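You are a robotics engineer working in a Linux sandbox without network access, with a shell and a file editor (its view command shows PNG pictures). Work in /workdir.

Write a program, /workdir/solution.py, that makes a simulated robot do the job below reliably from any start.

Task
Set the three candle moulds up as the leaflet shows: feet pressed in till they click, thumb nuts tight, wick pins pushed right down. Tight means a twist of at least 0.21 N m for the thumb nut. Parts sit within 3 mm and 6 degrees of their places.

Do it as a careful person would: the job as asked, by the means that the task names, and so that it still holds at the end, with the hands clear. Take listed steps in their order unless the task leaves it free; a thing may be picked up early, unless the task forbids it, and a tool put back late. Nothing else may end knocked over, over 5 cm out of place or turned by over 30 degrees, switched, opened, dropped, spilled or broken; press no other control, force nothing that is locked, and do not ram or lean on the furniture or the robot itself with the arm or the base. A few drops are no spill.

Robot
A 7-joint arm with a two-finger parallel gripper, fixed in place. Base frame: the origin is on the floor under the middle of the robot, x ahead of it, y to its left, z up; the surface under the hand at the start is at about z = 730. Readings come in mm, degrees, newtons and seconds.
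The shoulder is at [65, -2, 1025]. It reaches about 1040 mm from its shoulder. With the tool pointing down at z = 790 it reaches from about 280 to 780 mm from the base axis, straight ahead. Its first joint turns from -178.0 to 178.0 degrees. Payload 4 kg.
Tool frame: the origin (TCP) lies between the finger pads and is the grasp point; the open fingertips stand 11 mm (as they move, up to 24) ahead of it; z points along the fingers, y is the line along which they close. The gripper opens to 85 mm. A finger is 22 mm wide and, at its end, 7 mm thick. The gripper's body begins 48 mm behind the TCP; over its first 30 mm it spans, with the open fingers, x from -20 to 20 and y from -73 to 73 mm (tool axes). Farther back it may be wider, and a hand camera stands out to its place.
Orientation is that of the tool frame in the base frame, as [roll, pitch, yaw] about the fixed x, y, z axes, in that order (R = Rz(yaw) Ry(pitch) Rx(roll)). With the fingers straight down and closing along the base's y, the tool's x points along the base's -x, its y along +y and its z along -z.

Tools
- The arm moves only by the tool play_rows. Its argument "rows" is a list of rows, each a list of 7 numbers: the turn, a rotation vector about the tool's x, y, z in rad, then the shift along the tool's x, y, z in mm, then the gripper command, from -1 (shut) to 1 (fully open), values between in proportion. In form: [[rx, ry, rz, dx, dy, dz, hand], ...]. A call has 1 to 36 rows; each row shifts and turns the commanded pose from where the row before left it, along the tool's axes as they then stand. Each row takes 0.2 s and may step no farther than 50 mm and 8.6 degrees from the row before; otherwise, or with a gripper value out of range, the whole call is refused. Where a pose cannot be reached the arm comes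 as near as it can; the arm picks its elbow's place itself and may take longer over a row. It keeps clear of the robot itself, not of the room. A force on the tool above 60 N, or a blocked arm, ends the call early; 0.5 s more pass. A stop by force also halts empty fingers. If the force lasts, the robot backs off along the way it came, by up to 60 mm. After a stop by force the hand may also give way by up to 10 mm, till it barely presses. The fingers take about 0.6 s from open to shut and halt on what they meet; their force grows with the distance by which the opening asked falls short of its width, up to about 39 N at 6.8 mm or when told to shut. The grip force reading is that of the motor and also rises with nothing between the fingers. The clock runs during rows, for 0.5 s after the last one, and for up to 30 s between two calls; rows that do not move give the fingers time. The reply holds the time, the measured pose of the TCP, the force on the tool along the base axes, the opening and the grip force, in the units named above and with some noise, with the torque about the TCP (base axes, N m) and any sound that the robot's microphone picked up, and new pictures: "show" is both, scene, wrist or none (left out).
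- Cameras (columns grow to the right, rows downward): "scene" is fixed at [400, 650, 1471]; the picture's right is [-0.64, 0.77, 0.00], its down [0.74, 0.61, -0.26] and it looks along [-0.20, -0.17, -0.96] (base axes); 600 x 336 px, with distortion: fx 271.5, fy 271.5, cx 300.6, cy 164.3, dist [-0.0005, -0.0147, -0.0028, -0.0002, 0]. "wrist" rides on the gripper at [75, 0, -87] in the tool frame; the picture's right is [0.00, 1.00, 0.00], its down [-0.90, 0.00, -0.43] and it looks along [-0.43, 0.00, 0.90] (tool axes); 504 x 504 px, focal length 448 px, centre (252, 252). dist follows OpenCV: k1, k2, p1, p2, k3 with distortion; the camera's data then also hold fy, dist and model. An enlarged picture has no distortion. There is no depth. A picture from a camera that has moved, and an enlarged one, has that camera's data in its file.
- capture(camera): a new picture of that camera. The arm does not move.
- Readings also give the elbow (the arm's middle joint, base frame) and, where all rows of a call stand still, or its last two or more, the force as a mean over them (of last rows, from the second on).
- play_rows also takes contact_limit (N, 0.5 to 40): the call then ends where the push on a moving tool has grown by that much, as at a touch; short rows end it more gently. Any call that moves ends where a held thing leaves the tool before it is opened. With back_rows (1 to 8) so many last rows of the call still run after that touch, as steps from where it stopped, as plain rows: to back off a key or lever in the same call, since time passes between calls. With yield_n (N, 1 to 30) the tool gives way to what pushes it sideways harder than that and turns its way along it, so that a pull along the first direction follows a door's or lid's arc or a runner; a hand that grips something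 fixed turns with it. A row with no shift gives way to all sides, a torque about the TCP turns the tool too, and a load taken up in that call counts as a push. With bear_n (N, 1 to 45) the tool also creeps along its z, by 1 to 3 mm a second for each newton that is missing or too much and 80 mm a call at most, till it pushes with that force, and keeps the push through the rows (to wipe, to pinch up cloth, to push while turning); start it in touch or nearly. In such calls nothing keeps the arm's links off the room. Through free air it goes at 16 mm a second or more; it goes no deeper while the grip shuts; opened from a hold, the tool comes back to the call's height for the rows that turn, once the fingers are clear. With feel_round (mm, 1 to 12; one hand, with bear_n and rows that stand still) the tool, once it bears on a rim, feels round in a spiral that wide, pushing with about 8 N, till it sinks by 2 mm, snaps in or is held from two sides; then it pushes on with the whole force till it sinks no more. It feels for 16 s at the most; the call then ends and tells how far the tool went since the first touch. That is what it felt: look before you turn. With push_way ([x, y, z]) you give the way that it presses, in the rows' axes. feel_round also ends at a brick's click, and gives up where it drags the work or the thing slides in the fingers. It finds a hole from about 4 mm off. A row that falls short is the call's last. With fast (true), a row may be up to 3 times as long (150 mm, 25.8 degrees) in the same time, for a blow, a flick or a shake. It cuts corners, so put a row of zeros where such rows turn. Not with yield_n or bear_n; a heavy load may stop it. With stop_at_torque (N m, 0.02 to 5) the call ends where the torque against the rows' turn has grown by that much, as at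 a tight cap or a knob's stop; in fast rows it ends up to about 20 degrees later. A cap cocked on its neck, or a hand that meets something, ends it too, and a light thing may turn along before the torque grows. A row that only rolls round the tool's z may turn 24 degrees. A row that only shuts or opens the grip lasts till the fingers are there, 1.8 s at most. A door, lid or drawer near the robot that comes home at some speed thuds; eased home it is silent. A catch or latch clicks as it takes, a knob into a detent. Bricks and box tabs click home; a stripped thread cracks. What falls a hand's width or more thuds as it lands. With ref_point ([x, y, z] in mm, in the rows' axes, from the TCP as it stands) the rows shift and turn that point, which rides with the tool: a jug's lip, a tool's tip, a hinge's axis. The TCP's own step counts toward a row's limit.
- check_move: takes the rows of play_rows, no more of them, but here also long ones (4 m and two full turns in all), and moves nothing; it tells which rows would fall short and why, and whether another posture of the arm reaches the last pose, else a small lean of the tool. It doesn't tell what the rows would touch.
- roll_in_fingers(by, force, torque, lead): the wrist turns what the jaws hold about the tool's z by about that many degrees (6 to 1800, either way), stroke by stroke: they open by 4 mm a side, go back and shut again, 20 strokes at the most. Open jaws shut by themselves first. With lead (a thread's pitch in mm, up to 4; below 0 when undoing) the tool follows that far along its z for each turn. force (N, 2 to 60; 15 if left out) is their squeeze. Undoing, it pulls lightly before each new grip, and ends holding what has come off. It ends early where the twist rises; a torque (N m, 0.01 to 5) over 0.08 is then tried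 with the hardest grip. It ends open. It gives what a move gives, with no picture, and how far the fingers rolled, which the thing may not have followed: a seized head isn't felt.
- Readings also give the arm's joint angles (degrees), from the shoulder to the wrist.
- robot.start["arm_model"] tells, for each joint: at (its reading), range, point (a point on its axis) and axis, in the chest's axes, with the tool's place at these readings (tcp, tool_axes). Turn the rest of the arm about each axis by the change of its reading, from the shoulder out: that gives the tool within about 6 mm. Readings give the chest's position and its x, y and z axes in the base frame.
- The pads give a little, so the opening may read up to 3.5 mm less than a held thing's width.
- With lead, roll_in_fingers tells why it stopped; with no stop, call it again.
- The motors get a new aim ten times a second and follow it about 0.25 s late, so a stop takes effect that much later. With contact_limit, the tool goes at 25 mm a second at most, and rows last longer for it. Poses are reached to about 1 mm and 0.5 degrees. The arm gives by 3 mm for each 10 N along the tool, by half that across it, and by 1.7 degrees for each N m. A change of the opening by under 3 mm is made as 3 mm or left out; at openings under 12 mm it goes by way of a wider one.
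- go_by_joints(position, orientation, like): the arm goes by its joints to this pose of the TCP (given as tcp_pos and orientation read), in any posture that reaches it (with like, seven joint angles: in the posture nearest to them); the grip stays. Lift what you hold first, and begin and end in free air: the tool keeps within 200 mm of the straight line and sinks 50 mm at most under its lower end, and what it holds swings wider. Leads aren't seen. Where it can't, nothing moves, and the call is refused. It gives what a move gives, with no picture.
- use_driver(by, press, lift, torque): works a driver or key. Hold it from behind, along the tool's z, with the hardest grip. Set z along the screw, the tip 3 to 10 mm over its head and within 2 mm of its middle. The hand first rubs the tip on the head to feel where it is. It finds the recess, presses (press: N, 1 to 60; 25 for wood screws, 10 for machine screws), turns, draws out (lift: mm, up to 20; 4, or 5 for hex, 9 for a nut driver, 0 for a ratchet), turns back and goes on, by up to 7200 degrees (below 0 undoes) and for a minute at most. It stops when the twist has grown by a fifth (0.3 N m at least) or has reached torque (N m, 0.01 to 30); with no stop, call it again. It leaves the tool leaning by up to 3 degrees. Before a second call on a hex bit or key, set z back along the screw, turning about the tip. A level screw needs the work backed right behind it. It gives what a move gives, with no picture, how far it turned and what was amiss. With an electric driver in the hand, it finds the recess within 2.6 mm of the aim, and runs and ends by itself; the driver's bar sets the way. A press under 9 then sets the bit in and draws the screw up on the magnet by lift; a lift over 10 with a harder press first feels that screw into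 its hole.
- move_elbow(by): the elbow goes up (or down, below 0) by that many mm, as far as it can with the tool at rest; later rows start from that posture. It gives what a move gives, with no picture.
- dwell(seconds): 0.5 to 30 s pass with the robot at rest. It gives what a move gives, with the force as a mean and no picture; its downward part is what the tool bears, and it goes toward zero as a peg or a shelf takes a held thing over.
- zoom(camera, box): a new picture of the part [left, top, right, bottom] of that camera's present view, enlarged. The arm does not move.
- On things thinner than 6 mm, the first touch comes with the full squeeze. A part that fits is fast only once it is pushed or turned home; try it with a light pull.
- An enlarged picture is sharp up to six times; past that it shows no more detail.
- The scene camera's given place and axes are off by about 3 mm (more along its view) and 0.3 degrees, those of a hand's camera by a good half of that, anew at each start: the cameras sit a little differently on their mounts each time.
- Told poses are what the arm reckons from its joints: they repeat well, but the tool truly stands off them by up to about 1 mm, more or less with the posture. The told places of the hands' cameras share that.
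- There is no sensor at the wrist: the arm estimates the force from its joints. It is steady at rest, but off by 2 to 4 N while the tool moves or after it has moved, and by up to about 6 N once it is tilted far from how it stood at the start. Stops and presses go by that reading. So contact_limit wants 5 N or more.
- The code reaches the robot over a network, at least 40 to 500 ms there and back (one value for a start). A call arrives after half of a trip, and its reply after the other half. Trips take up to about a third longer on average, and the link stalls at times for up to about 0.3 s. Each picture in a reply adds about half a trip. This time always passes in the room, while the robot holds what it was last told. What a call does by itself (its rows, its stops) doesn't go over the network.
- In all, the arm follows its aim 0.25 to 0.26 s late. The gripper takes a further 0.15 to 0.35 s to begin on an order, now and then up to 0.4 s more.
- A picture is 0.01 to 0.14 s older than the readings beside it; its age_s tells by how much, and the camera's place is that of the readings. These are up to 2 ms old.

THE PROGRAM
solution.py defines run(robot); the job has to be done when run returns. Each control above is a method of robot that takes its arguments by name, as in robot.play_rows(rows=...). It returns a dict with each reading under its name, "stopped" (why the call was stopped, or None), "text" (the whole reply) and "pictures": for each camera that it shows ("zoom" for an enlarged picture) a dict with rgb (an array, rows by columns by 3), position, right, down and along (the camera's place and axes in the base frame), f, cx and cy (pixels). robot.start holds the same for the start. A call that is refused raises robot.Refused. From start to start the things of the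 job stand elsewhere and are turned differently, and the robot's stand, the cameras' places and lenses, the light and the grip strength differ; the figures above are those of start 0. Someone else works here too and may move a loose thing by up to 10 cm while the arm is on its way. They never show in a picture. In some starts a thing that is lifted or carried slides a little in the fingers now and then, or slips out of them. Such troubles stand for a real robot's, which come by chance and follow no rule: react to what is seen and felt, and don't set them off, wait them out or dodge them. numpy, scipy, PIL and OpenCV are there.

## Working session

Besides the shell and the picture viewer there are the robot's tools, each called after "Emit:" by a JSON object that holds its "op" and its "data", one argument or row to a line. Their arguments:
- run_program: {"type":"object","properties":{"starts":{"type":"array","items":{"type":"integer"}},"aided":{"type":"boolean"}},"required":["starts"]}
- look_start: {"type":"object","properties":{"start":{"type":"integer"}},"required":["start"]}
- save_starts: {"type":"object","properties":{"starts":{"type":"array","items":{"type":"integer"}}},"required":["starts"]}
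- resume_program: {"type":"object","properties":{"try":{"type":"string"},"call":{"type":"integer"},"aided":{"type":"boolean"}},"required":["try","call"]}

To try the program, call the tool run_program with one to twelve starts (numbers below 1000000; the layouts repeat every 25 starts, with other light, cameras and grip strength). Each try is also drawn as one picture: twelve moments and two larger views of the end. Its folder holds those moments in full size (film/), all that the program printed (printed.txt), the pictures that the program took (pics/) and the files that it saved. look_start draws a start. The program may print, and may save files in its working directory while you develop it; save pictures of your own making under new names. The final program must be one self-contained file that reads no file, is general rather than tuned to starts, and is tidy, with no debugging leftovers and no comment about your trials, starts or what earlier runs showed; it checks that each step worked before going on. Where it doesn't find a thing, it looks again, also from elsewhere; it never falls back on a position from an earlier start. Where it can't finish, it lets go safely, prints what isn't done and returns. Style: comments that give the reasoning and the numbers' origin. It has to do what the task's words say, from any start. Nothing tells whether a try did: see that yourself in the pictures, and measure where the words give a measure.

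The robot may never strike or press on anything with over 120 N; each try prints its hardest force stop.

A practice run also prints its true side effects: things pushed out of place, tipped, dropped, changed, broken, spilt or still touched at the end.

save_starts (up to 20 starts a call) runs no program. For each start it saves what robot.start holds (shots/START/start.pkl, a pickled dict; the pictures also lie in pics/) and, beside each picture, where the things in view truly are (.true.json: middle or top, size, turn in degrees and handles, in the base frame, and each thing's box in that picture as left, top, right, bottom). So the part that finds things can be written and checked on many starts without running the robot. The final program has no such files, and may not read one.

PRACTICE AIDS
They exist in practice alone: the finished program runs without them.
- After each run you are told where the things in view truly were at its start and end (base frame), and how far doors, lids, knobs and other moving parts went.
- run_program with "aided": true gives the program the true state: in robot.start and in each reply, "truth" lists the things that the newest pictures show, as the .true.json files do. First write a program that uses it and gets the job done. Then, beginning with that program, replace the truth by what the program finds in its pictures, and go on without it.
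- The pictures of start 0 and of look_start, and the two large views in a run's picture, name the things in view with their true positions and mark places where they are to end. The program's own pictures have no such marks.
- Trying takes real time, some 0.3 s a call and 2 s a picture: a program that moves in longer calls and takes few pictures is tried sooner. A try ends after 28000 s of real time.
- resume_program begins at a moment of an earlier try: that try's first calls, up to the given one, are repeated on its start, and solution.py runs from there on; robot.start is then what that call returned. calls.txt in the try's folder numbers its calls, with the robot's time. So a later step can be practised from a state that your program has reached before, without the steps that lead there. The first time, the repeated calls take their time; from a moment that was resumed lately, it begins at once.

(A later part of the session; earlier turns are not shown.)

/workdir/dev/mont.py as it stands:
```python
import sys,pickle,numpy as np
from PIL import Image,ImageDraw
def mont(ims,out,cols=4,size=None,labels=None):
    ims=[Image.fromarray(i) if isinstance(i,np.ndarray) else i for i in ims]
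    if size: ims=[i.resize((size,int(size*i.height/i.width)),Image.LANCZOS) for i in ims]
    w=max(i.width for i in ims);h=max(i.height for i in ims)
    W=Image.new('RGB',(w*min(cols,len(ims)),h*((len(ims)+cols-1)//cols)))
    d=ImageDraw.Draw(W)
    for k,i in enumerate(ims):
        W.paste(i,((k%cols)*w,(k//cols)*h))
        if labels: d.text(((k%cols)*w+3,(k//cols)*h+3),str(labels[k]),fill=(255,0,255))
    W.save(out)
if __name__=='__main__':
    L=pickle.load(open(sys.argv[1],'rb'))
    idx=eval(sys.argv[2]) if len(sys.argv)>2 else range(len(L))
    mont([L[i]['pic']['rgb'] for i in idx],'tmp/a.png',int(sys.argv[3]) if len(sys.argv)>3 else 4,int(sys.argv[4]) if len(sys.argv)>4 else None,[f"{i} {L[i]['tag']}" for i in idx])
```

```bash
cd /workdir; cat src/f_job.py
```

```text
# ------------------------------------------------------------------------------------------------
# The job
# ------------------------------------------------------------------------------------------------

TIGHT = 0.35    # N m. The task asks for 0.21; the twist reads to about 0.1, and the pads slip at 0.5


class Job:
    def __init__(self, robot):
        self.arm, self.scene = Arm(robot), Scene()
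        self.held = self.in_hand = None     # the part in the fingers, and its pose in the tool
        self.done = []                      # what has been finished and checked

    # Moving and looking -------------------------------------------------------------------------

    def check(self):
        """Raises Trouble if the last move was stopped, or has lost the part."""
        if self.held and self.arm.width < self.held.width - 6:
            raise Trouble(f"the {self.held.name} slipped out")
        if self.arm.stopped:
            raise Trouble(self.arm.stopped)

    def travel(self, goal):
        arm = self.arm
        load = self.held and (self.in_hand, self.held.box)
        arm.follow(Room(self.scene, self.held).route(arm.tool, arm.roll, goal, arm.width, load))
        self.check()
        if distance(arm.tool, goal) > 10 or turn_between(arm.tool, goal) > 5:
            raise Trouble("the arm fell short")

    def look_down(self, point):
        self.travel(overview(point))
        return self.arm.look()

    def look_twice(self, point):
        """Two views from above, 170 mm apart, so that they tell heights as well."""
        aside = 85 * unit(np.cross(UP, point - SHOULDER))
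        return [self.look_down(point + way * aside) for way in (-1, 1)]

    def behind_others(self, views, part):
        """The views, told what may hide this part in them."""
        for view in views:
            view.cover = np.r_[view.hand, self.scene.faces(part)]
        return views

    # Finding things -----------------------------------------------------------------------------

    def find_plate(self, leads):
        """Looks at these points in turn till the plate shows, then makes sure from right above."""
        scene = self.scene
        for point in leads:
            for needed, half in ((0.38, 230), (0.6, 40)):
                views = [self.look_down(point)]
                merit, plate = find_flat(scene.assembly, views, grid(pose([*point[:2], BOARD_Z]),
                                                                    half, 6), range(0, 180, 4))
                if merit < needed:
                    break
                point = plate[:3, 3]
            else:
                return scene.move_plate(plate)
        raise Trouble("the base plate is not to be seen")

    def survey(self):
        """Views of the board and 130 mm round it, in which each spot shows at least twice."""
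        path = [(x, -150) for x in (-300, -100, 110, 320)] + [(x, 140) for x in (320, 110, -100, -300)]
        return [self.look_down(apply(self.scene.plate, [x, y, 0])) for x, y in path]

    def take_stock(self):
        """Finds the plate, the board, every part and the other things, and calibrates the camera."""
        arm, scene = self.arm, self.scene
        arm.shift(max(1070 - arm.tool[2, 3], 0) * UP)       # the leaflet's top is at 1000
        ahead = heading(arm.tool[:3, 3] - SHOULDER)
        self.find_plate([SHOULDER + turn(2, angle) @ [570, 0, 0] for angle in
                         sorted(range(-90, 120, 26), key=lambda angle: abs(angle - ahead))])
        views = self.survey()
        middle, close = scene.plate[:3, 3], []
        for twist in (135, 45, -45, -135):      # the fingertips pass 25 mm over the posts
            self.travel(pose(middle + (POST_TOP + 36) * UP,
                             turn(2, heading(middle - SHOULDER) + twist) @ DOWN))
            close.append(arm.look())
        plate = fit(PLATE, scene.plate, views + close, (8, 8, 3, 0.01, 0.01, 5))
        arm.mount, plate = calibrate(views + close, plate)
        scene.plate = levelled(plate, BOARD_Z)

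        yaw = heading(plate[:3, 0])
        merit, board = find_flat(BOARD, views, grid(levelled(plate, TABLE_Z), 110, 5),
                                 yaw + np.arange(-12, 12.1, 1))
        if merit < 0.4:
            raise Trouble("the board is not to be seen")
        if board[:3, 1] @ (middle - SHOULDER) < 0:      # the holder is on the far side
            board = board @ pose(axes=turn(2, 180))
        scene.board, scene.holder = board, board @ pose(HOLDER_PLACE)
        points = grid(board, BOARD_HALF + 30, 10)
        scene.grey = usual_tint(views, points[scene.ground(points, -8) > TABLE_Z])
        scene.table_tint = usual_tint(views, points[scene.ground(points, 8) == TABLE_Z])
        self.find_parts(scene.parts, views)
        scene.clutter = find_clutter(views, scene)

    def find_parts(self, parts, views):
        """Finds these parts in a survey. The plain ones come first, and then can't mislead."""
        scene, unsure = self.scene, []
        spots = grid(scene.board @ pose([0, 40, 0]), BOARD_HALF + [160, 95], 4)
        for part in sorted(parts, key=lambda part: (part.tint is None, -part.sides)):
            fits = find_part(part, self.behind_others(views, part), scene, spots)
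            if fits and fits[0][0] >= SURE:
                part.T = fits[0][1]
            else:
                unsure.append((part, [apply(T, part.hold) for _, T in fits]))
        for part, leads in unsure:
            others = cKDTree(scene.faces().mean(axis=1))
            leads = [point for i, point in enumerate(leads) if others.query(point)[0] > 22
                     and all(np.linalg.norm(point - earlier) > 50 for earlier in leads[:i])]
            self.find_near(part, leads[:4], 50)

    def find_near(self, part, points, half):
        """Takes a closer look round each of these points, till the part is found for sure."""
        best = LIKELY, None
        for point in points:
            views = self.behind_others(self.look_twice(point), part)
            best = max([best] + find_part(part, views, self.scene, grid(pose(point), half, 4)),
                       key=first)
            if best[0] >= SURE:
                break
        part.T = best[1]

    def find_again(self, part, point):
        """A part has been moved, has slipped, or wasn't where it seemed to be."""
        part.T = None
        if point is not None:
            self.find_near(part, [point], 140)
        if part.T is None:
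            self.find_parts([part], self.survey())
        if part.T is None:
            raise Trouble(f"the {part.name} is not to be seen")

    def measure_plate(self, views):
        """The plate is loose and creeps when it is touched, so it is measured before each use."""
        scene = self.scene
        plate = fit(scene.assembly, scene.plate, views, (3, 3, 0.5, 0.01, 0.01, 2))
        if agreement(scene.assembly, plate, views)[0] < 0.45:
            raise PlateMoved("the base plate has moved")
        # A slight error in the camera's height is kept in the pose, as it holds for the parts too.
        scene.move_plate(levelled(plate, np.clip(plate[2, 3], BOARD_Z - 1.5, BOARD_Z + 1.5)))

    def measure_held(self, views):
        """A part turns to the pads as they shut, and may slide between them on the way."""
        arm, part = self.arm, self.held
        doubt = (3, 0.5, 3, 1, 5, 0.01 if part.sides == ROUND else 3)
        fits = []
        for rough in (False, True):
            T = arm.tool @ self.in_hand
            if rough:
                T = climb(part, T, views[:1])
            T = fit(part.shape, T, views, doubt, axes=arm.tool[:3, :3], about=part.hold)
            fits.append((agreement(part.shape, T, views)[0] - 0.05 * rough, T))
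            if fits[0][0] > 0.75:
                break
        merit, T = max(fits, key=first)
        if merit < 0.4:
            raise Trouble(f"the {part.name} doesn't show in the fingers")
        self.in_hand = inverse(arm.tool) @ part.like(T, arm.tool @ self.in_hand)
        for view in views:
            view.cover = np.r_[view.hand, apply(T, part.shape.faces)]

    # Taking and setting down --------------------------------------------------------------------

    def choose(self, part):
        """A grasp for the part, and the poses to stand it in first, if that is better or needed."""
        room = Room(self.scene, part)
        taking, setting, T, grasp = room.plan(part, self.scene.places(part), part.entry + 20, True)
        spots = None
        if part.kind != "pin" and taking + setting > USUAL_COST[part.kind] + 5:
            # A part that is upside down can't be stood up in one go, and goes onto its side first.
            for tilt in (0, 90):
                free = room.free_spots(part, tilt)
                staged = room.plan(part, free, 20, False)
                if staged[0] + USUAL_COST[part.kind] + 4 < taking + setting and staged[1] < np.inf:
                    T, grasp, spots = *staged[2:], free
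                if spots or taking + setting < np.inf:
                    break
        if grasp is None or not spots and setting == np.inf:
            raise Trouble(f"there is no room to take the {part.name}")
        part.T = T
        return grasp, spots

    def take(self, part):
        """Picks a part up. Returns the poses to stand it in, or None if it can go to its place."""
        arm, scene = self.arm, self.scene
        for _ in range(4):
            grasp, spots = self.choose(part)
            part.failed.append(part.T @ grasp.T)
            arm.grip(grasp.width + PLAY)
            self.travel(backed(part.T @ grasp.T, GATE))
            merit, T = measure(part, part.T, self.behind_others([arm.look()], part), scene)
            if merit < 0.5:
                self.find_again(part, apply(part.T, part.hold))
                continue
            part.T = part.like(T, part.T)
            goal = part.T @ grasp.T
            if (distance(backed(goal, GATE), arm.tool) < 15
                    and Room(scene, part).cost(goal, grasp.width, LIFT) < np.inf):
                break
            part.failed.pop()
        else:
            raise Trouble(f"the {part.name} can't be made out")
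        for by in (35, 22):
            arm.line(backed(goal, by))
        arm.line(goal, contact_limit=10)
        self.check()
        arm.shift((goal[:3, 3] - arm.tool[:3, 3]) * 0.7)
        arm.grip(0)
        if not -4.5 < arm.width - grasp.width < 3 and not -4.5 < arm.width - part.width < 3:
            raise Trouble(f"the fingers didn't get the {part.name}")
        self.held, self.in_hand = part, inverse(grasp.T)
        arm.shift(LIFT * UP, step=10)
        self.check()
        part.failed.pop()
        return spots

    def hover(self, spots, rise):
        """Carries the held part to this height over the handiest of these poses, and returns that."""
        G = inverse(self.in_hand)
        room = Room(self.scene, self.held)
        spot = room.best_spot(G, self.arm.width, spots, rise - 12)[1]
        if spot is None:
            raise Trouble(f"there is no room to set the {self.held.name} down")
        self.travel(from_course(within_stretch(to_course(shifted(spot, rise * UP) @ G), LONGEST - 4)))
        return spot

    def let_go(self):
        arm, part = self.arm, self.held
        part.T, self.held = arm.tool @ self.in_hand, None
        arm.grip(max(arm.width, part.width) + PLAY)
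        arm.line(backed(arm.tool, GATE))

    def stand_up(self, spots):
        """Sets the held part down on the board."""
        arm = self.arm
        spot = self.hover(spots, 32)
        self.measure_held([arm.look()])
        arm.line(shifted(spot, 5 * UP) @ inverse(self.in_hand))
        self.check()
        arm.shift(-9 * UP, step=2, contact_limit=5)
        self.let_go()

    # Fitting parts ------------------------------------------------------------------------------

    def sight(self):
        """Measures the held part and its place in one picture, so that the camera's errors cancel.

        Returns the frame in which the place is given. A pin's hole is small, and is in the bridge,
        which has play on the posts; so it is measured itself, in an enlarged picture as well.
        """
        arm, scene = self.arm, self.scene
        views = [arm.look()]
        if self.held.kind == "pin":
            views.append(arm.look(apply(arm.tool @ self.in_hand, -4 * UP)))
        self.measure_held(views)
        self.measure_plate(views[:1])
        if self.held.kind != "pin":
            return scene.plate
        bridge, = scene.of_kind("bridge")
        bridge.T = fit(BRIDGE, bridge.T, views, (1, 1, 0.3, 0.01, 0.01, 1))
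        return bridge.T @ inverse(bridge.place)

    def put_in(self, part):
        """Lowers the held part into its place, as far as it goes with a light push, and lets go."""
        arm, scene = self.arm, self.scene
        place = inverse(scene.plate) @ self.hover(scene.places(part), part.entry + 32)
        rest = {"foot": 1.0, "nut": 6.8}.get(part.kind, 0.0)   # before the click, and the thread
        for attempt in range(4):
            for heights in ((24, 18, 13), (10, 7, 4.5, 2)):
                goal = self.sight() @ place @ inverse(self.in_hand)
                arm.glide(shifted(goal, part.entry * UP), heights)
                self.check()
            # The arm gives by 3 mm for each 10 N, so the moves aim well below the place.
            for limit in (6, 14):
                arm.shift((goal[2, 3] - arm.tool[2, 3] - 10) * UP, step=2, contact_limit=limit)
                height = arm.tool[2, 3] - goal[2, 3]
                if not rest + 1.5 < height < part.entry - 2.5:
                    break
            if height < rest + 2 and arm.width > part.width - 6:
                return self.let_go()
            arm.shift((part.entry + 30 - height) * UP, step=10)
            self.check()
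        raise Trouble(f"the {part.name} doesn't go in")

    def inspect(self, part):
        """Measures a part on the plate from where the hand is. Returns its height over its place."""
        scene = self.scene
        scene.mark(part, False)
        view = self.arm.look()
        view.cover = np.r_[view.hand, apply(part.T, part.shape.faces)]
        self.measure_plate([view])
        place = part.like(scene.plate @ part.place, part.T)
        doubt = (1, 1, 3, 2, 2, 0.01 if part.sides == ROUND else 8)
        T = fit(part.shape, pose([*place[:2, 3], part.T[2, 3]], part.T[:3, :3]),
                self.behind_others([view], part), doubt)
        off = apply(inverse(place) @ T, part.hold) - part.hold
        if (agreement(part.shape, T, [view])[0] < 0.45 or np.hypot(*off[:2]) > 2.5
                or angle_between(T[:3, 2], UP) > 5 or off[2] > (9 if part.kind == "nut" else 3)):
            raise Trouble(f"the {part.name} doesn't sit in its place")
        part.T = levelled(T, place[2, 3] + (max(off[2], 0) if part.kind == "nut" else 0))
        scene.mark(part, True)
        return off[2]

    def press(self, part, opening, forces):
        """Presses on a part's top with the fingertips, harder each time, till it clicks."""
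        arm, top = self.arm, part.shape.high[2]
        arm.grip(opening)
        G = pose((top + fingertip(opening)) * UP, DOWN)
        spots = [part.T @ spin for spin in part.turns]
        spot = Room(self.scene, part).best_spot(G, max(opening - PLAY, 0), spots, 10)[1]
        if spot is None:
            raise Trouble(f"there is no room to press the {part.name}")
        self.travel(shifted(spot @ G, 22 * UP))
        arm.glide(spot @ G, (14, 9, 5))
        heard = len(arm.sounds)
        for force in forces:
            arm.shift(-(10 + force) * UP, step=2, contact_limit=force)
            if "snap" in arm.sounds[heard:]:
                break
        arm.line(shifted(spot @ G, 50 * UP))
        arm.grip(part.width + PLAY)

    def install(self, part):
        """One try at getting a part from where it lies into its place."""
        arm = self.arm
        for _ in range(4):
            spots = self.take(part)
            if spots is None:
                break
            self.stand_up(spots)
        else:
            raise Trouble(f"the {part.name} doesn't stand up")
        self.heard = len(arm.sounds)
        self.put_in(part)
        self.inspect(part)

    def seat(self, part):
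        """Presses a foot in till it clicks, or a pin right down, or runs a nut down its thread."""
        arm = self.arm
        if part.kind == "foot":
            # It clicks at about 20 N. The fingertips stand on its top ring, 12 mm from its axis.
            for _ in range(3):
                if arm.sounds[self.heard:].count("snap"):
                    return
                self.press(part, 24, (15, 25, 33))
                self.inspect(part)
            raise Trouble(f"the {part.name} doesn't click")
        if part.kind == "pin" and self.inspect(part) > 0.6:
            self.press(part, 0, (15,))
            if self.inspect(part) > 1.5:
                raise Trouble("the wick pin doesn't go right down")
        if part.kind == "nut":
            self.run_down(part)

    # The thumb nuts -----------------------------------------------------------------------------

    def over_nut(self, nut):
        """Brings the open hand upright over a nut on its post. Returns the gap under the nut."""
        arm = self.arm
        twist = heading(nut.T[:3, 3] - SHOULDER)
        goal = pose(nut.T[:3, 3] + (6.5 + fingertip(nut.width) + 20) * UP, turn(2, twist) @ DOWN)
        arm.grip(nut.width + PLAY + 6)
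        if np.linalg.norm((goal - arm.tool)[:2, 3]) < 5:
            arm.shift(goal[:3, 3] - arm.tool[:3, 3])
        self.travel(goal)
        return self.inspect(nut)

    def turn_nut(self, nut, **options):
        """Turns the nut under the hand. The fingertips stay 6.5 mm above its underside."""
        arm = self.arm
        middle = apply(self.scene.plate @ nut.place, [0, 0, 0])
        middle[2] = nut.T[2, 3] + 6.5 + fingertip(nut.width)
        arm.glide(pose(middle, turn(2, heading(arm.tool[:3, 0])) @ DOWN), (14, 9, 4, 0))
        self.check()
        before = arm.tool[2, 3]
        why = arm.roll_fingers(**options)
        nut.T = shifted(nut.T, (arm.tool[2, 3] - before) * UP)
        return "twist" in why

    def run_down(self, nut):
        """Runs a nut down to 0.8 mm over the bridge, which is twice what the gap is measured to."""
        for _ in range(8):
            gap = self.over_nut(nut)
            if gap < 1.15:
                return
            self.turn_nut(nut, by=min((gap - 0.8) / THREAD_LEAD * 360, 750), torque=0.08)
        raise Trouble("the thumb nut doesn't run down its thread")

    def tighten(self):
        """Tightens both nuts evenly.

        The bridge is a lever on the outer tubes: a nut that is run down alone lifts the far end
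        eight times as much, and loads one tube's edge. So each nut is first run down to a light
        touch, the first is eased off again to let the bridge lie flat, and only then are they
        tightened by turns, till neither gives any more.
        """
        one, other = self.scene.of_kind("nut")[::-1]

        def turned_to(nut, torque):
            for _ in range(3):
                self.over_nut(nut)
                if self.turn_nut(nut, by=450, torque=torque):
                    return
            raise Trouble("a thumb nut doesn't get tight")

        turned_to(one, 0.05)
        self.over_nut(one)
        self.turn_nut(one, by=-70)
        for nut, torque in ((other, 0.05), (one, 0.2), (other, TIGHT), (one, TIGHT), (other, TIGHT)):
            turned_to(nut, torque)
        self.over_nut(other)

    # The whole ----------------------------------------------------------------------------------

    def recover(self, part, trouble):
        """Gets the hand free and empty after a mishap, and finds out where things are now."""
        arm, scene = self.arm, self.scene
        print(f"Trouble: {trouble}")
        where = None if part.T is None else apply(part.T, part.hold)
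        if self.held and arm.width < part.width - 6:
            self.held, where = None, arm.tool[:3, 3]
        if not self.held:
            arm.grip(max(arm.width, part.width) + PLAY)
            if arm.tool[2, 3] < 950:
                arm.line(backed(arm.tool, 40))
        if isinstance(trouble, PlateMoved):
            self.find_plate([scene.plate[:3, 3]] * 2)
        if self.held and part.kind != "pin":
            self.stand_up(Room(scene, part).free_spots(part))
        elif not self.held and not part.placed:
            self.find_again(part, where)

    def attend_to(self, part, step):
        """Does a step, and tries again after mishaps."""
        trouble = None
        for _ in range(7):
            try:
                if trouble:
                    self.recover(part, trouble)
                return step()
            except (Trouble, self.arm.robot.Refused) as new:
                trouble = new
        raise Trouble(str(trouble))

    def finish(self, part):
        if part.T is None:
            self.find_again(part, None)
        if self.held:
            self.put_in(part)
            self.inspect(part)
        elif not part.placed:
            self.install(part)
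        self.seat(part)

    def work(self):
        scene = self.scene
        self.take_stock()
        for part in scene.parts:
            self.attend_to(part, lambda: self.finish(part))
            print(f"The {part.name} is in place.")
            if part is scene.of_kind("nut")[-1]:
                self.attend_to(part, self.tighten)
                print("The thumb nuts are tight.")
        self.look_down(scene.plate[:3, 3])


def run(robot):
    job = Job(robot)
    job.work()
```

```bash
cd /workdir; cat dev/hooks.py dev/ld.py dev/vm.py tmp/s5.py tmp/all5.sh; ls runs | tail -40
```

```text
# ---- dev hooks ----
import pickle, time, traceback
np.set_printoptions(precision=2, suppress=True, linewidth=200)
STD = ('clock','tcp_pos','orientation','wrist_force','moment','gripper_width','grip_force','joint angles','elbow','chest position','chest axes')
def draw(v, items, k=1):
    im = cv2.resize(v.rgb, None, fx=k, fy=k, interpolation=cv2.INTER_CUBIC)
    for sh, T in items:
        for p in outline(sh, T, v)[1]:
            cv2.circle(im, tuple(np.round(((p + .5) * k - .5) * 16).astype(int)), 10, (255, 0, 255), -1, cv2.LINE_AA, 4)
    return im
_n = [0]; _J = [None]; _T0 = time.time()
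def show(tag, v, items=()):
    _n[0] += 1
    cv2.imwrite(f'v{_n[0]:03d}_{tag}.jpg', draw(v, items)[..., ::-1]); return f'[v{_n[0]}]'
def ps(T):
    return None if T is None else f"{T[:3,3].round(1)} y{heading(T[:3,0]):.1f} t{angle_between(T[:3,2],UP):.1f}"
def log(*a):
    r = _J[0].arm.robot
    with open('log.txt', 'a') as f: print(f'{r.n:4d} {r.t:6.0f}', *a, file=f)
class Spy:
    def __init__(s, robot): s.r = robot; s.start = robot.start; s.Refused = robot.Refused; s.n = 0; s.t = 0; s.truth = {}
    def __getattr__(s, name):
        def call(**kw):
            r = getattr(s.r, name)(**kw); s.n += 1; s.t = r.get('clock', s.t)
            extra = [l[:150] for l in r['text'].split('\n') if l.split(':')[0] not in STD and "joints allow" not in l and not l.startswith(("mean force", "picture", "truth")) and l.strip()]
            if 'tcp_pos' in r and (extra or name == 'roll_in_fingers'):
                log('     *', name, {k: (round(v, 2) if isinstance(v, float) else v) for k, v in kw.items() if k != 'rows'}, r['tcp_pos'], 'F', r['wrist_force'], 'w', r['gripper_width'], extra)
            if 'tcp_pos' in r:
                with open('arm.txt', 'a') as f: print(s.n, name, len(kw.get('rows', [])), r['clock'], r['tcp_pos'], r['orientation'], r['wrist_force'], r['moment'], r['gripper_width'], r['joint angles'], r['stopped'], file=f)
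            return r
        return call
def _wrap(cls, name, after=None, before=None):
    old = getattr(cls, name)
    def new(self, *a, **k):
        if before: before(self, *a)
        r = old(self, *a, **k)
        if after: after(self, r, *a)
        return r
    setattr(cls, name, new)
_V = []
def _looked(arm, v, *a):
    _V.append(v); del _V[:-2]
_wrap(Arm, 'look', _looked)
_measure, _find_part, _find_flat = measure, find_part, find_flat
_in = [0]
def measure(part, T, views, scene):
    m, A = _measure(part, T, views, scene)
    if not _in[0]: log('  gate', part.name, round(m, 2), 'moved', (apply(A, part.hold) - apply(T, part.hold)).round(1), 'tilt', round(angle_between(A[:3, 2], UP), 1), show('gate', views[0], [(part.shape, A)]))
    return m, A
def find_part(part, views, scene, spots):
    _in[0] = 1; t = time.time(); F = _find_part(part, views, scene, spots); _in[0] = 0
    log('  find', part.name, len(views), [(round(float(m), 2), apply(T, part.shape.middle).round().astype(int).tolist(), round(angle_between(T[:3, 2], UP))) for m, T in F[:1 if F and F[0][0] > SURE else 4]], f'{time.time()-t:.0f}s', [show('near', v, [(part.shape, F[0][1])] if F else []) for v in views] if len(views) < 3 else '')
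    return F
def find_flat(shape, views, spots, yaws):
    m, T = _find_flat(shape, views, spots, yaws); log('  flat', round(m, 2), ps(T)); return m, T
def _dump(j, tag):
    sc = j.scene
    pickle.dump(dict(n=j.arm.robot.n, mount=j.arm.mount, offset=j.arm.offset, opening=j.arm.opening, sounds=j.arm.sounds, plate=sc.plate, board=sc.board, grey=sc.grey, table_tint=sc.table_tint, clutter=sc.clutter.astype(np.float32), parts=[(p.T, p.placed) for p in sc.parts], done=j.done), open(f'state_{j.arm.robot.n:04d}_{tag}.pkl', 'wb'))
def _saved(j, views):
    pickle.dump([(v.rgb, v.f, v.centre, v.told, v.hand) for v in views], open(f'views_{j.arm.robot.n:04d}.pkl', 'wb'))
_wrap(Job, 'survey', _saved)
_wrap(Job, 'take_stock', lambda j, r: log('stock', 'mount', j.arm.mount[:3, 3], ps(j.scene.plate), len(j.scene.clutter)))
_wrap(Job, 'attend_to', None, lambda j, p, s: (_dump(j, p.kind), log('==', p.name, ps(p.T), f'real {time.time()-_T0:.0f}s')))
_wrap(Job, 'choose', lambda j, r, p: log('  grasp', tuple(map(float, r[0].style)), 'staged' if r[1] else 'direct', 'lean', round(angle_between((p.T @ r[0].T)[:3, 2], -UP))))
_wrap(Job, 'take', lambda j, r, p: log('  took', j.arm.width))
_wrap(Job, 'recover', None, lambda j, p, t: log('!! TROUBLE', repr(t), ' < '.join(f'{f.name}:{f.lineno}' for f in traceback.extract_tb(t.__traceback__)[::-1] if f.name != 'new')))
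_mh = Job.measure_held
def _held(j, views):
    was = j.in_hand
    try: _mh(j, views)
    finally:
        T = j.arm.tool @ j.in_hand; covers = [v.cover for v in views]
        for v in views: v.cover = v.hand
        log('  held', np.round(agreement(j.held.shape, T, views), 2), 'slid', (apply(j.in_hand, j.held.hold) - apply(was, j.held.hold)).round(1), round(turn_between(was, j.in_hand), 1), [show('held', v, [(j.held.shape, T)]) for v in views])
        for v, c in zip(views, covers): v.cover = c
Job.measure_held = _held
_mp = Job.measure_plate
def _plate(j, views):
    was = j.scene.plate
    try: _mp(j, views)
    finally:
        a = agreement(j.scene.assembly, j.scene.plate, views)
        if a[0] < .62 or distance(was, j.scene.plate) > 1.2: log('  plate', np.round(a, 2), 'moved', (j.scene.plate - was)[:3, 3].round(1), show('plate', views[0], [(j.scene.assembly, j.scene.plate)]))
Job.measure_plate = _plate
_ins = Job.inspect
def _inspect(j, p):
    r = None
    try:
        r = _ins(j, p); return r
    finally: log('  inspect', r if r is None else round(r, 2), np.round(agreement(p.shape, p.T, _V[-1:]), 2), ps(inverse(j.scene.plate @ p.place) @ p.T), show('inspect', _V[-1], [(p.shape, p.T)]))
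Job.inspect = _inspect
_wrap(Arm, 'glide', lambda a, r, g, h: h[-1] < 3 and log('  glide miss', (a.tool - g)[:3, 3].round(2), round(turn_between(a.tool, g), 2)))
_init = Job.__init__
def _new(j, robot):
    _J[0] = j; _init(j, Spy(robot))
Job.__init__ = _new
import sys,pickle,glob,time;sys.path.insert(0,'/workdir/dev')
from mont import mont
src=''.join(open(f).read() for f in sorted(glob.glob('/workdir/src/*.py')))
exec(compile(src,'src','exec'))
np.set_printoptions(precision=2,suppress=True,linewidth=180)
def load(s,run='009'):
    L=pickle.load(open(f'/workdir/runs/{run}_start{s}/log.pkl','rb'));T={}
    for e in L:
        for t in e['truth'] or []: T[(t['name'],tuple(t['centre']))]=t
    return L,list(T.values())
def draw(v,items,k=1):
    im=cv2.resize(v.rgb,None,fx=k,fy=k,interpolation=cv2.INTER_CUBIC)
    for sh,T in items:
        for p in outline(sh,T,v)[1]:
            cv2.circle(im,tuple(np.round(((p+.5)*k-.5)*16).astype(int)),10,(255,0,255),-1,cv2.LINE_AA,4)
    return im
def mk(e):
    v=View(e['pic']); tool=v.told@inverse(CAMERA); v.hand=v.cover=apply(tool,box_faces(hand_boxes(e['w'])[:8])); return v
def base(s):
    L,T=load(s); t=[t for t in T if t['name']=='mould base plate'][0]
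    P=pose([*t['centre'][:2],739],turn(2,t['yaw']))
    vs=[mk(e) for e in L if e['tag'] in('survey','cal')]
    P=fit(PLATE,P,vs,doubt=(8,8,3,.01,.01,5)); m,P=calibrate(vs,P)
    sc=Scene(); sc.plate=P; vs=vs[:8]
    sc.board=fit(BOARD,P@pose([0,-30,-9]),vs,FLAT,WIDE); sc.holder=sc.board@pose([0,134,9])
    g=grid(sc.board@pose(9*UP),BOARD_HALF-10,10)
    sc.grey=np.median(np.concatenate([pick_up(v.tint,v.project(g))[v.sees(g)] for v in vs]),axis=0)
    g=grid(sc.board,BOARD_HALF+30,10); g=g[sc.ground(g,8)==730]
    sc.table_tint=np.median(np.concatenate([pick_up(v.tint,v.project(g))[v.sees(g)] for v in vs]),axis=0)
    return sc,vs,T
def tname(t): return t['name'].replace('mould ','').replace('wick bridge','bridge')
def crops(shape,T,vs,half=60,k=3,about=None):
    out=[]
    for v in vs:
        c=apply(T,shape.middle if about is None else about)
        if not v.sees(c[None])[0]: continue
        im=cv2.resize(v.rgb,None,fx=k,fy=k,interpolation=cv2.INTER_CUBIC)
        _,px,n=outline(shape,T,v); off=edge_offsets(v,px,n,2) if len(px) else []
        for p,o in zip(px,off): cv2.circle(im,tuple(np.round(((p+.5)*k-.5)*16).astype(int)),14,(0,255,0) if abs(o)<1 else (255,0,0),-1,cv2.LINE_AA,4)
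        out.append(cv2.getRectSubPix(im,(2*half*k,2*half*k),tuple(map(float,v.project(c)*k))))
    return out
import sys,glob;sys.path.insert(0,'/workdir/dev')
from mont import *
fs=sorted(glob.glob(f'/workdir/runs/{sys.argv[1]}*/v[0-9]*.png'))
fs=eval('fs'+sys.argv[2]) if sys.argv[2].startswith('[') and ':' in sys.argv[2] else [fs[i] for i in eval(sys.argv[2])]
mont([Image.open(f) for f in fs],'/workdir/tmp/a.png',int(sys.argv[3]) if len(sys.argv)>3 else 3,int(sys.argv[4]) if len(sys.argv)>4 else None,[f.split('/')[-1] for f in fs])
exec(open('dev/ld.py').read())
DEBUG=int(sys.argv[2])
for s in eval(sys.argv[1]):
    sc,vs,TT=base(s); print('==',s,sc.grey,np.round(agreement(BOARD,sc.board,vs),2))
    for v in vs: v.cover=np.r_[v.hand,apply(sc.holder,HOLDER.faces)]
    spots=grid(sc.board@pose([0,40,0]),(440,260),4)
    for p in sorted(sc.parts,key=lambda p:p.kind=='tube'):
        t0=time.time(); F=find_part(p,vs,sc,spots); m,p.T=F[0] if F else (0,None)
        if DEBUG or m<SURE: print('      <<<', [(round(float(m), 2), apply(T, p.shape.middle).round().astype(int).tolist(), round(angle_between(T[:3, 2], UP))) for m, T in F[:5]])
        c=apply(p.T,p.shape.middle) if p.T is not None else np.zeros(3)
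        t=min([t for t in TT if tname(t)==p.name],key=lambda t:np.linalg.norm(c-t['centre']))
        e=np.linalg.norm(c-t['centre']); tl=angle_between(p.T[:3,2],UP) if p.T is not None else 0
        print(f"  {p.name:15s} m {m:.2f} err {e:.1f} tilt {tl:.0f}/{t['tilt']} {time.time()-t0:.1f}s",'<<<<<<' if e>3.2 or abs(min(tl,180-tl if p.kind in('tube','bridge') else 999)-t['tilt'])>4 else '')
    pickle.dump(([p.T for p in sc.parts],),open(f'tmp/found{s}.pkl','wb'))
(python tmp/s5.py "[0,1,2,4,5,9]" 0 > tmp/o1.txt &  python tmp/s5.py "[14,16,17,18,20,22]" 0 > tmp/o2.txt; wait); cat tmp/o1.txt tmp/o2.txt | awk '/==|<<</ {print; next} {printf "%s/%s ", $(NF-5),  $NF} /six-sided tube/ {print ""}'
002_start1
004_start4
005_start10
006_start10
007_start19
008_start10
009_start0
009_start1
009_start14
009_start16
009_start17
009_start18
009_start2
009_start20
009_start22
009_start4
009_start5
009_start9
010_start19
011_start19
012_start19
013_start19
014_start19
015_start19
016_start19
017_start19
018_start19
019_start19
020_start19
021_start19
022_start19
023_start19
024_start10
024_start19
```

```bash
cd /workdir; cat runs/024_start19/log.txt | cut -c1-260 | head -90; echo; ls runs/024_start19 | head -80 | tr '\n' ' '
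```

```text
   3      7   flat 0.57 [452.5 370.6 739. ] y-91.1 t0.0
   5     11   flat 0.58 [448.6 370.4 739. ] y-88.8 t0.0
   7     15   flat 0.6 [447.4 370.9 739. ] y-91.1 t0.0
   9     20   flat 0.66 [450.5 370.6 739. ] y90.0 t0.0
  34     72   flat 0.83 [421.5 369.8 730. ] y90.0 t0.0
  34     72   find round foot 8 [(0.86, [400, 565, 753], 0)] 0s 
  34     72   find wick pin 8 [(0.81, [555, 372, 800], 1)] 0s 
  34     72   find wick pin 8 [(0.76, [555, 308, 799], 1)] 0s 
  34     72   find wick pin 8 [(0.79, [555, 430, 800], 1)] 0s 
  34     72   find thumb nut 8 [(0.81, [307, 325, 747], 0)] 0s 
  34     72   find thumb nut 8 [(0.8, [286, 574, 747], 0)] 0s 
  34     72   find six-sided foot 8 [(0.82, [339, 651, 753], 0)] 0s 
  34     72   find square foot 8 [(0.82, [449, 638, 753], 0)] 0s 
  34     72   find bridge 8 [(0.96, [349, 370, 746], 0)] 5s 
  34     72   find round tube 8 [(0.8, [277, 227, 779], 0)] 1s 
  34     72   find six-sided tube 8 [(0.79, [347, 176, 779], 0)] 1s 
  34     72   find square tube 8 [(0.82, [587, 103, 779], 0)] 2s 
  34     72 stock mount [-0.01  0.8  -3.75] [450.5 370.  739. ] y90.0 t0.0 16553
  34     72 == square foot [448.8 638.  739. ] y72.3 t0.0 real 51s
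  34     72   grasp (0.0, 15.0, 0.0, 0.0) staged lean 15
  37     95   gate square foot 0.93 moved [ 0.1 -0.2 -0. ] tilt 0.0 [v1]
  43    104   took 49.0
  45    112   held [  0.91 304.  ] slid [0.6 0.1 0.5] 0.3 ['[v2]']
  47    115      * play_rows {'contact_limit': 5} [458.2, 134.1, 769.5] F [0.5, -0.8, 2.2] w 49.0 ["stopped in row 5: the force on the tool changed by as much as was asked; the commanded pose now lies on the row's line, as far along as the tool got"]
  49    118   grasp (0.0, -15.0, 1.0, 0.0) direct lean 15
  52    124   gate square foot 0.89 moved [ 0.1 -0.4 -0.5] tilt 0.0 [v3]
  58    133   took 49.0
  60    138   held [  0.85 297.  ] slid [-0.7  0.  -0.3] 0.2 ['[v4]']
  64    141   held [  0.85 297.  ] slid [ 0. -0. -0.] 0.0 ['[v5]']
  68    146   glide miss [ 0.   -0.03  1.64] 0.21
  69    147      * play_rows {'contact_limit': 6} [449.9, 299.2, 789.0] F [1.1, -1.8, 1.3] w 49.0 ["stopped in row 4: the force on the tool changed by as much as was asked; the commanded pose now lies on the row's line, as far along as the tool got"]
  71    149   held [  0.87 297.  ] slid [-0.  0.  0.] 0.0 ['[v6]']
  75    152   held [  0.86 297.  ] slid [ 0. -0. -0.] 0.0 ['[v7]']
  79    157   glide miss [ 0.08 -0.56  2.47] 0.21
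  80    158      * play_rows {'contact_limit': 6} [450.3, 298.3, 788.9] F [-0.7, -1.3, 1.9] w 49.0 ["stopped in row 4: the force on the tool changed by as much as was asked; the commanded pose now lies on the row's line, as far along as the tool got"]
  82    160   held [  0.85 297.  ] slid [-0.  0.  0.] 0.0 ['[v8]']
  86    163   held [  0.85 297.  ] slid [ 0. -0. -0.] 0.0 ['[v9]']
  90    168   glide miss [-0.21 -0.09  1.65] 0.32
  91    170      * play_rows {'contact_limit': 6} [449.9, 299.4, 789.2] F [-1.0, -2.1, 0.7] w 49.0 ["stopped in row 4: the force on the tool changed by as much as was asked; the commanded pose now lies on the row's line, as far along as the tool got"]
  93    171   held [  0.87 297.  ] slid [-0. -0.  0.] 0.0 ['[v10]']
  97    174   held [  0.85 297.  ] slid [ 0. -0. -0.] 0.0 ['[v11]']
 101    179   glide miss [0.14 0.37 2.13] 0.22
 102    180      * play_rows {'contact_limit': 6} [450.0, 298.8, 789.0] F [0.3, -2.9, 0.8] w 49.0 ["stopped in row 4: the force on the tool changed by as much as was asked; the commanded pose now lies on the row's line, as far along as the tool got"]
 103    182 !! TROUBLE Trouble("the square foot doesn't go in") put_in:1425 < install:1476 < finish:1594 < <lambda>:1601 < attend_to:1582
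 105    187   held [  0.88 297.  ] slid [-0.1  0.   0.1] 0.1 ['[v12]']
 107    190      * play_rows {'contact_limit': 5} [466.0, 132.0, 771.0] F [-0.7, -1.9, 1.0] w 49.0 ["stopped in row 5: the force on the tool changed by as much as was asked; the commanded pose now lies on the row's line, as far along as the tool got"]
 109    193   grasp (0.0, -15.0, 1.0, 0.0) direct lean 15
 112    197   gate square foot 0.9 moved [ 0.4 -0.3 -0.5] tilt 0.0 [v13]
 118    206   took 49.0
 120    211   held [  0.91 297.  ] slid [-0.5  0.  -0. ] 0.4 ['[v14]']
 124    214   held [  0.89 297.  ] slid [ 0.1  0.  -0.1] 0.0 ['[v15]']
 128    219   glide miss [-0.14  0.1   2.02] 0.38
 129    221      * play_rows {'contact_limit': 6} [450.3, 299.0, 789.4] F [0.4, -1.6, 1.3] w 49.0 ["stopped in row 4: the force on the tool changed by as much as was asked; the commanded pose now lies on the row's line, as far along as the tool got"]
 131    222   held [  0.88 297.  ] slid [-0. -0.  0.] 0.1 ['[v16]']
 135    226   held [  0.89 297.  ] slid [ 0.  0. -0.] 0.0 ['[v17]']
 139    230   glide miss [ 0.18 -0.21  2.03] 0.25
 140    232      * play_rows {'contact_limit': 6} [449.3, 299.7, 789.4] F [-0.4, -0.7, 0.4] w 49.0 ["stopped in row 4: the force on the tool changed by as much as was asked; the commanded pose now lies on the row's line, as far along as the tool got"]
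 142    233   held [  0.9 297. ] slid [-0.1 -0.   0. ] 0.1 ['[v18]']
 146    236   held [  0.89 297.  ] slid [ 0.1  0.  -0.1] 0.1 ['[v19]']
 150    241   glide miss [-0.42  0.11  2.2 ] 0.25
 151    242      * play_rows {'contact_limit': 6} [449.8, 299.2, 789.6] F [-0.5, -1.9, -0.2] w 49.0 ["stopped in row 4: the force on the tool changed by as much as was asked; the commanded pose now lies on the row's line, as far along as the tool got"]
 153    244   held [  0.9 297. ] slid [-0.   0.   0.1] 0.0 ['[v20]']
 157    247   held [  0.88 297.  ] slid [ 0.1  0.  -0. ] 0.1 ['[v21]']
 161    252   glide miss [-0.12  0.15  2.12] 0.37
 162    253      * play_rows {'contact_limit': 6} [450.3, 299.0, 789.4] F [0.8, -2.0, 1.1] w 49.0 ["stopped in row 4: the force on the tool changed by as much as was asked; the commanded pose now lies on the row's line, as far along as the tool got"]
 163    255 !! TROUBLE Trouble("the square foot doesn't go in") put_in:1425 < install:1476 < finish:1594 < <lambda>:1601 < attend_to:1582
 165    260   held [  0.88 297.  ] slid [-0.1 -0.   0.1] 0.2 ['[v22]']
 167    263      * play_rows {'contact_limit': 5} [464.6, 131.5, 771.3] F [-0.6, -1.6, -0.1] w 49.0 ["stopped in row 5: the force on the tool changed by as much as was asked; the commanded pose now lies on the row's line, as far along as the tool got"]
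 169    266   grasp (0.0, -15.0, 1.0, 0.0) direct lean 15
 172    269   gate square foot 0.91 moved [-0.1 -0.3 -0.3] tilt 0.0 [v23]
 178    279   took 49.0
 180    284   held [  0.88 297.  ] slid [-0.2  0.  -0.1] 0.2 ['[v24]']
 184    287   held [  0.85 297.  ] slid [ 0.  0. -0.] 0.1 ['[v25]']
 188    292   glide miss [0.37 0.22 2.2 ] 0.88
 189    294      * play_rows {'contact_limit': 6} [450.4, 298.7, 789.6] F [0.5, -2.1, 0.5] w 49.0 ["stopped in row 4: the force on the tool changed by as much as was asked; the commanded pose now lies on the row's line, as far along as the tool got"]
 191    295   held [  0.88 297.  ] slid [-0.  0.  0.] 0.1 ['[v26]']
 195    298   held [  0.89 297.  ] slid [ 0.  -0.  -0.1] 0.1 ['[v27]']
 199    303   glide miss [0.02 0.06 1.74] 1.54
 200    304      * play_rows {'contact_limit': 6} [450.1, 298.9, 789.5] F [0.1, -1.6, 0.3] w 49.0 ["stopped in row 4: the force on the tool changed by as much as was asked; the commanded pose now lies on the row's line, as far along as the tool got"]
 202    306   held [  0.88 297.  ] slid [-0. -0.  0.] 0.1 ['[v28]']
 206    309   held [  0.88 297.  ] slid [ 0.  0. -0.] 0.1 ['[v29]']
 210    314   glide miss [0.14 0.04 1.75] 3.04
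 211    315      * play_rows {'contact_limit': 6} [450.1, 298.5, 789.5] F [0.9, -1.0, 0.4] w 49.0 ["stopped in row 4: the force on the tool changed by as much as was asked; the commanded pose now lies on the row's line, as far along as the tool got"]
 213    317   held [  0.89 292.  ] slid [0.8 0.  3.1] 3.6 ['[v30]']
 217    320   held [  0.88 294.  ] slid [ 0.  0. -0.] 0.1 ['[v31]']
 221    325   glide miss [-0.21 -0.07  1.68] 5.99
 222    326      * play_rows {'contact_limit': 6} [450.0, 300.1, 792.3] F [0.3, -1.7, 0.5] w 49.0 ["stopped in row 4: the force on the tool changed by as much as was asked; the commanded pose now lies on the row's line, as far along as the tool got"]
 223    328 !! TROUBLE Trouble("the square foot doesn't go in") put_in:1425 < install:1476 < finish:1594 < <lambda>:1601 < attend_to:1582
 224    333 !! TROUBLE Trouble('the arm fell short') travel:1168 < hover:1366 < stand_up:1378 < recover:1571 < attend_to:1581
 225    335 !! TROUBLE Trouble('the arm fell short') travel:1168 < hover:1366 < stand_up:1378 < recover:1571 < attend_to:1581

arm.txt calls.txt film film.png log.txt pics printed.txt solution.py state_0034_foot.pkl v001_gate.jpg v002_held.jpg v003_gate.jpg v004_held.jpg v005_held.jpg v006_held.jpg v007_held.jpg v008_held.jpg v009_held.jpg v010_held.jpg v011_held.jpg v012_held.jpg v013_gate.jpg v014_held.jpg v015_held.jpg v016_held.jpg v017_held.jpg v018_held.jpg v019_held.jpg v020_held.jpg v021_held.jpg v022_held.jpg v023_gate.jpg v024_held.jpg v025_held.jpg v026_held.jpg v027_held.jpg v028_held.jpg v029_held.jpg v030_held.jpg v031_held.jpg views_0025.pkl 
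```

```bash
cd /workdir; cat runs/024_start10/log.txt | cut -c1-260 | head -120
```

```text
   3      7   flat 0.95 [550.6 371.2 739. ] y-90.4 t0.0
   5     11   flat 0.86 [550.9 371.5 739. ] y-90.6 t0.0
  29     56   flat 0.87 [521.4 370.5 730. ] y-90.1 t0.0
  29     56   find round foot 8 [(0.89, [618, 578, 753], 0)] 0s 
  29     56   find wick pin 8 [(0.76, [655, 372, 800], 1)] 0s 
  29     56   find wick pin 8 [(0.37, [317, 769, 790], 1), (0.35, [428, 418, 792], 24), (0.35, [777, 288, 767], 47), (0.34, [317, 770, 790], 0)] 10s 
  29     56   find wick pin 8 [(0.37, [317, 769, 790], 1), (0.35, [428, 418, 792], 24), (0.35, [777, 288, 767], 47), (0.34, [317, 770, 790], 0)] 10s 
  29     56   find thumb nut 8 [(0.77, [381, 412, 747], 0)] 0s 
  29     56   find thumb nut 8 [(0.79, [353, 239, 747], 0)] 0s 
  29     56   find six-sided foot 8 [(0.85, [377, 570, 753], 0)] 0s 
  29     56   find square foot 8 [(0.82, [505, 631, 753], 0)] 0s 
  29     56   find bridge 8 [(0.92, [449, 371, 747], 4)] 5s 
  29     56   find round tube 8 [(0.73, [403, 183, 779], 0)] 1s 
  29     56   find six-sided tube 8 [(0.77, [538, 124, 779], 0)] 2s 
  29     56   find square tube 8 [(0.83, [660, 157, 779], 0)] 2s 
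  33     96   find wick pin 2 [(0.41, [279, 800, 789], 179), (0.41, [279, 800, 789], 179), (0.41, [279, 800, 789], 179), (0.41, [279, 800, 789], 179)] 4s ['[v1]', '[v2]']
  37    108   find wick pin 2 [] 0s ['[v3]', '[v4]']
  41    115   find wick pin 2 [(0.5, [774, 292, 772], 46), (0.5, [774, 292, 772], 46), (0.5, [774, 292, 772], 46), (0.5, [774, 292, 772], 46)] 4s ['[v5]', '[v6]']
  45    126   find wick pin 2 [(0.38, [283, 758, 793], 174), (0.37, [296, 673, 789], 160), (0.36, [301, 624, 769], 45), (0.35, [283, 757, 795], 175)] 4s ['[v7]', '[v8]']
  49    136   find wick pin 2 [(0.4, [279, 800, 789], 179), (0.38, [280, 802, 789], 178), (0.38, [280, 802, 789], 178), (0.38, [280, 802, 789], 178)] 4s ['[v9]', '[v10]']
  53    148   find wick pin 2 [(0.29, [425, 366, 797], 20), (0.29, [425, 366, 797], 20), (0.23, [423, 424, 796], 25), (0.22, [426, 365, 801], 19)] 1s ['[v11]', '[v12]']
  57    156   find wick pin 2 [(0.52, [774, 288, 768], 50), (0.49, [774, 292, 773], 46), (0.49, [774, 292, 773], 46), (0.49, [774, 292, 773], 46)] 4s ['[v13]', '[v14]']
  61    168   find wick pin 2 [(0.27, [301, 790, 773], 47), (0.26, [301, 790, 773], 47), (0.26, [301, 790, 773], 47), (0.25, [315, 705, 791], 1)] 4s ['[v15]', '[v16]']
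  61    168 stock mount [ 0.05  0.42 -0.  ] [550.6 370.6 739. ] y-90.0 t0.0 15180
  61    168 == square foot [504.9 630.6 739. ] y56.6 t0.0 real 121s
  61    168   grasp (0.0, 15.0, 0.0, 0.0) staged lean 15
  64    178   gate square foot 0.91 moved [-0.5 -0.3  0. ] tilt 0.0 [v17]
  70    187   took 49.2
  72    190   held [  0.9 319. ] slid [ 0.1 -0.3  0.9] 0.3 ['[v18]']
  76    196   grasp (0.0, -15.0, 1.0, 0.0) direct lean 15
  79    203   gate square foot 0.87 moved [ 0.1 -0.4 -0.3] tilt 0.0 [v19]
  85    212   took 49.2
  86    215      * play_rows {} [495.1, 606.1, 933.6] F [2.4, 0.6, 0.5] w 22.8 ['stopped in row 4: the held thing left the tool; the commanded pose is now the measured one']
  86    215 !! TROUBLE Trouble('the square foot slipped out') check:1158 < travel:1166 < hover:1366 < put_in:1408 < install:1476 < finish:1594 < <lambda>:1601 < attend_to:1582
  92    226   find square foot 2 [(0.83, [492, 610, 753], 0)] 0s ['[v20]', '[v21]']
  92    226   grasp (0.0, -15.0, 1.0, 0.0) direct lean 15
  95    235   gate square foot 0.87 moved [ 0.  -0.4  0. ] tilt 0.0 [v22]
 101    243      * play_rows {} [488.6, 608.1, 821.9] F [3.0, 0.5, -0.3] w 38.0 ['stopped in row 6: the held thing left the tool; the commanded pose is now the measured one']
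 101    243 !! TROUBLE Trouble('the square foot slipped out') check:1158 < take:1355 < install:1469 < finish:1594 < <lambda>:1601 < attend_to:1582
 107    256   find square foot 2 [(0.85, [491, 609, 753], 0)] 0s ['[v23]', '[v24]']
 107    256   grasp (0.0, 15.0, 0.0, 0.0) staged lean 15
 110    262   gate square foot 0.92 moved [-0.5  0.3  0. ] tilt 0.0 [v25]
 116    271   took 48.8
 118    273   held [  0.92 320.  ] slid [-0.4 -0.3  0.4] 0.3 ['[v26]']
 122    279   grasp (0.0, -15.0, 1.0, 0.0) direct lean 15
 125    287   gate square foot 0.88 moved [ 0.4 -0.1 -0. ] tilt 0.0 [v27]
 131    296   took 48.8
 134    308   held [  0.91 286.  ] slid [ 0.5 -0.3 -0.3] 0.6 ['[v28]']
 138    311   held [  0.91 286.  ] slid [ 0.1  0.  -0.1] 0.1 ['[v29]']
 142    315   glide miss [-0.04 -0.44  1.99] 4.78
 143    317      * play_rows {'contact_limit': 6} [550.7, 441.8, 784.3] F [1.2, -1.3, 0.1] w 48.8 ["stopped in row 7: the force on the tool changed by as much as was asked; the commanded pose now lies on the row's line, as far along as the tool got"]
 146    320   inspect 1.9 [  0.53 282.  ] [0.2 0.3 0. ] y-179.8 t0.0 [v30]
 148    329 !! TROUBLE Trouble('the arm fell short') travel:1168 < press:1455 < seat:1487 < finish:1595 < <lambda>:1601 < attend_to:1582
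 152    335 !! TROUBLE Trouble('the arm fell short') travel:1168 < press:1455 < seat:1487 < finish:1595 < <lambda>:1601 < attend_to:1582
 156    341 !! TROUBLE Trouble('the arm fell short') travel:1168 < press:1455 < seat:1487 < finish:1595 < <lambda>:1601 < attend_to:1582
 160    347 !! TROUBLE Trouble('the arm fell short') travel:1168 < press:1455 < seat:1487 < finish:1595 < <lambda>:1601 < attend_to:1582
```

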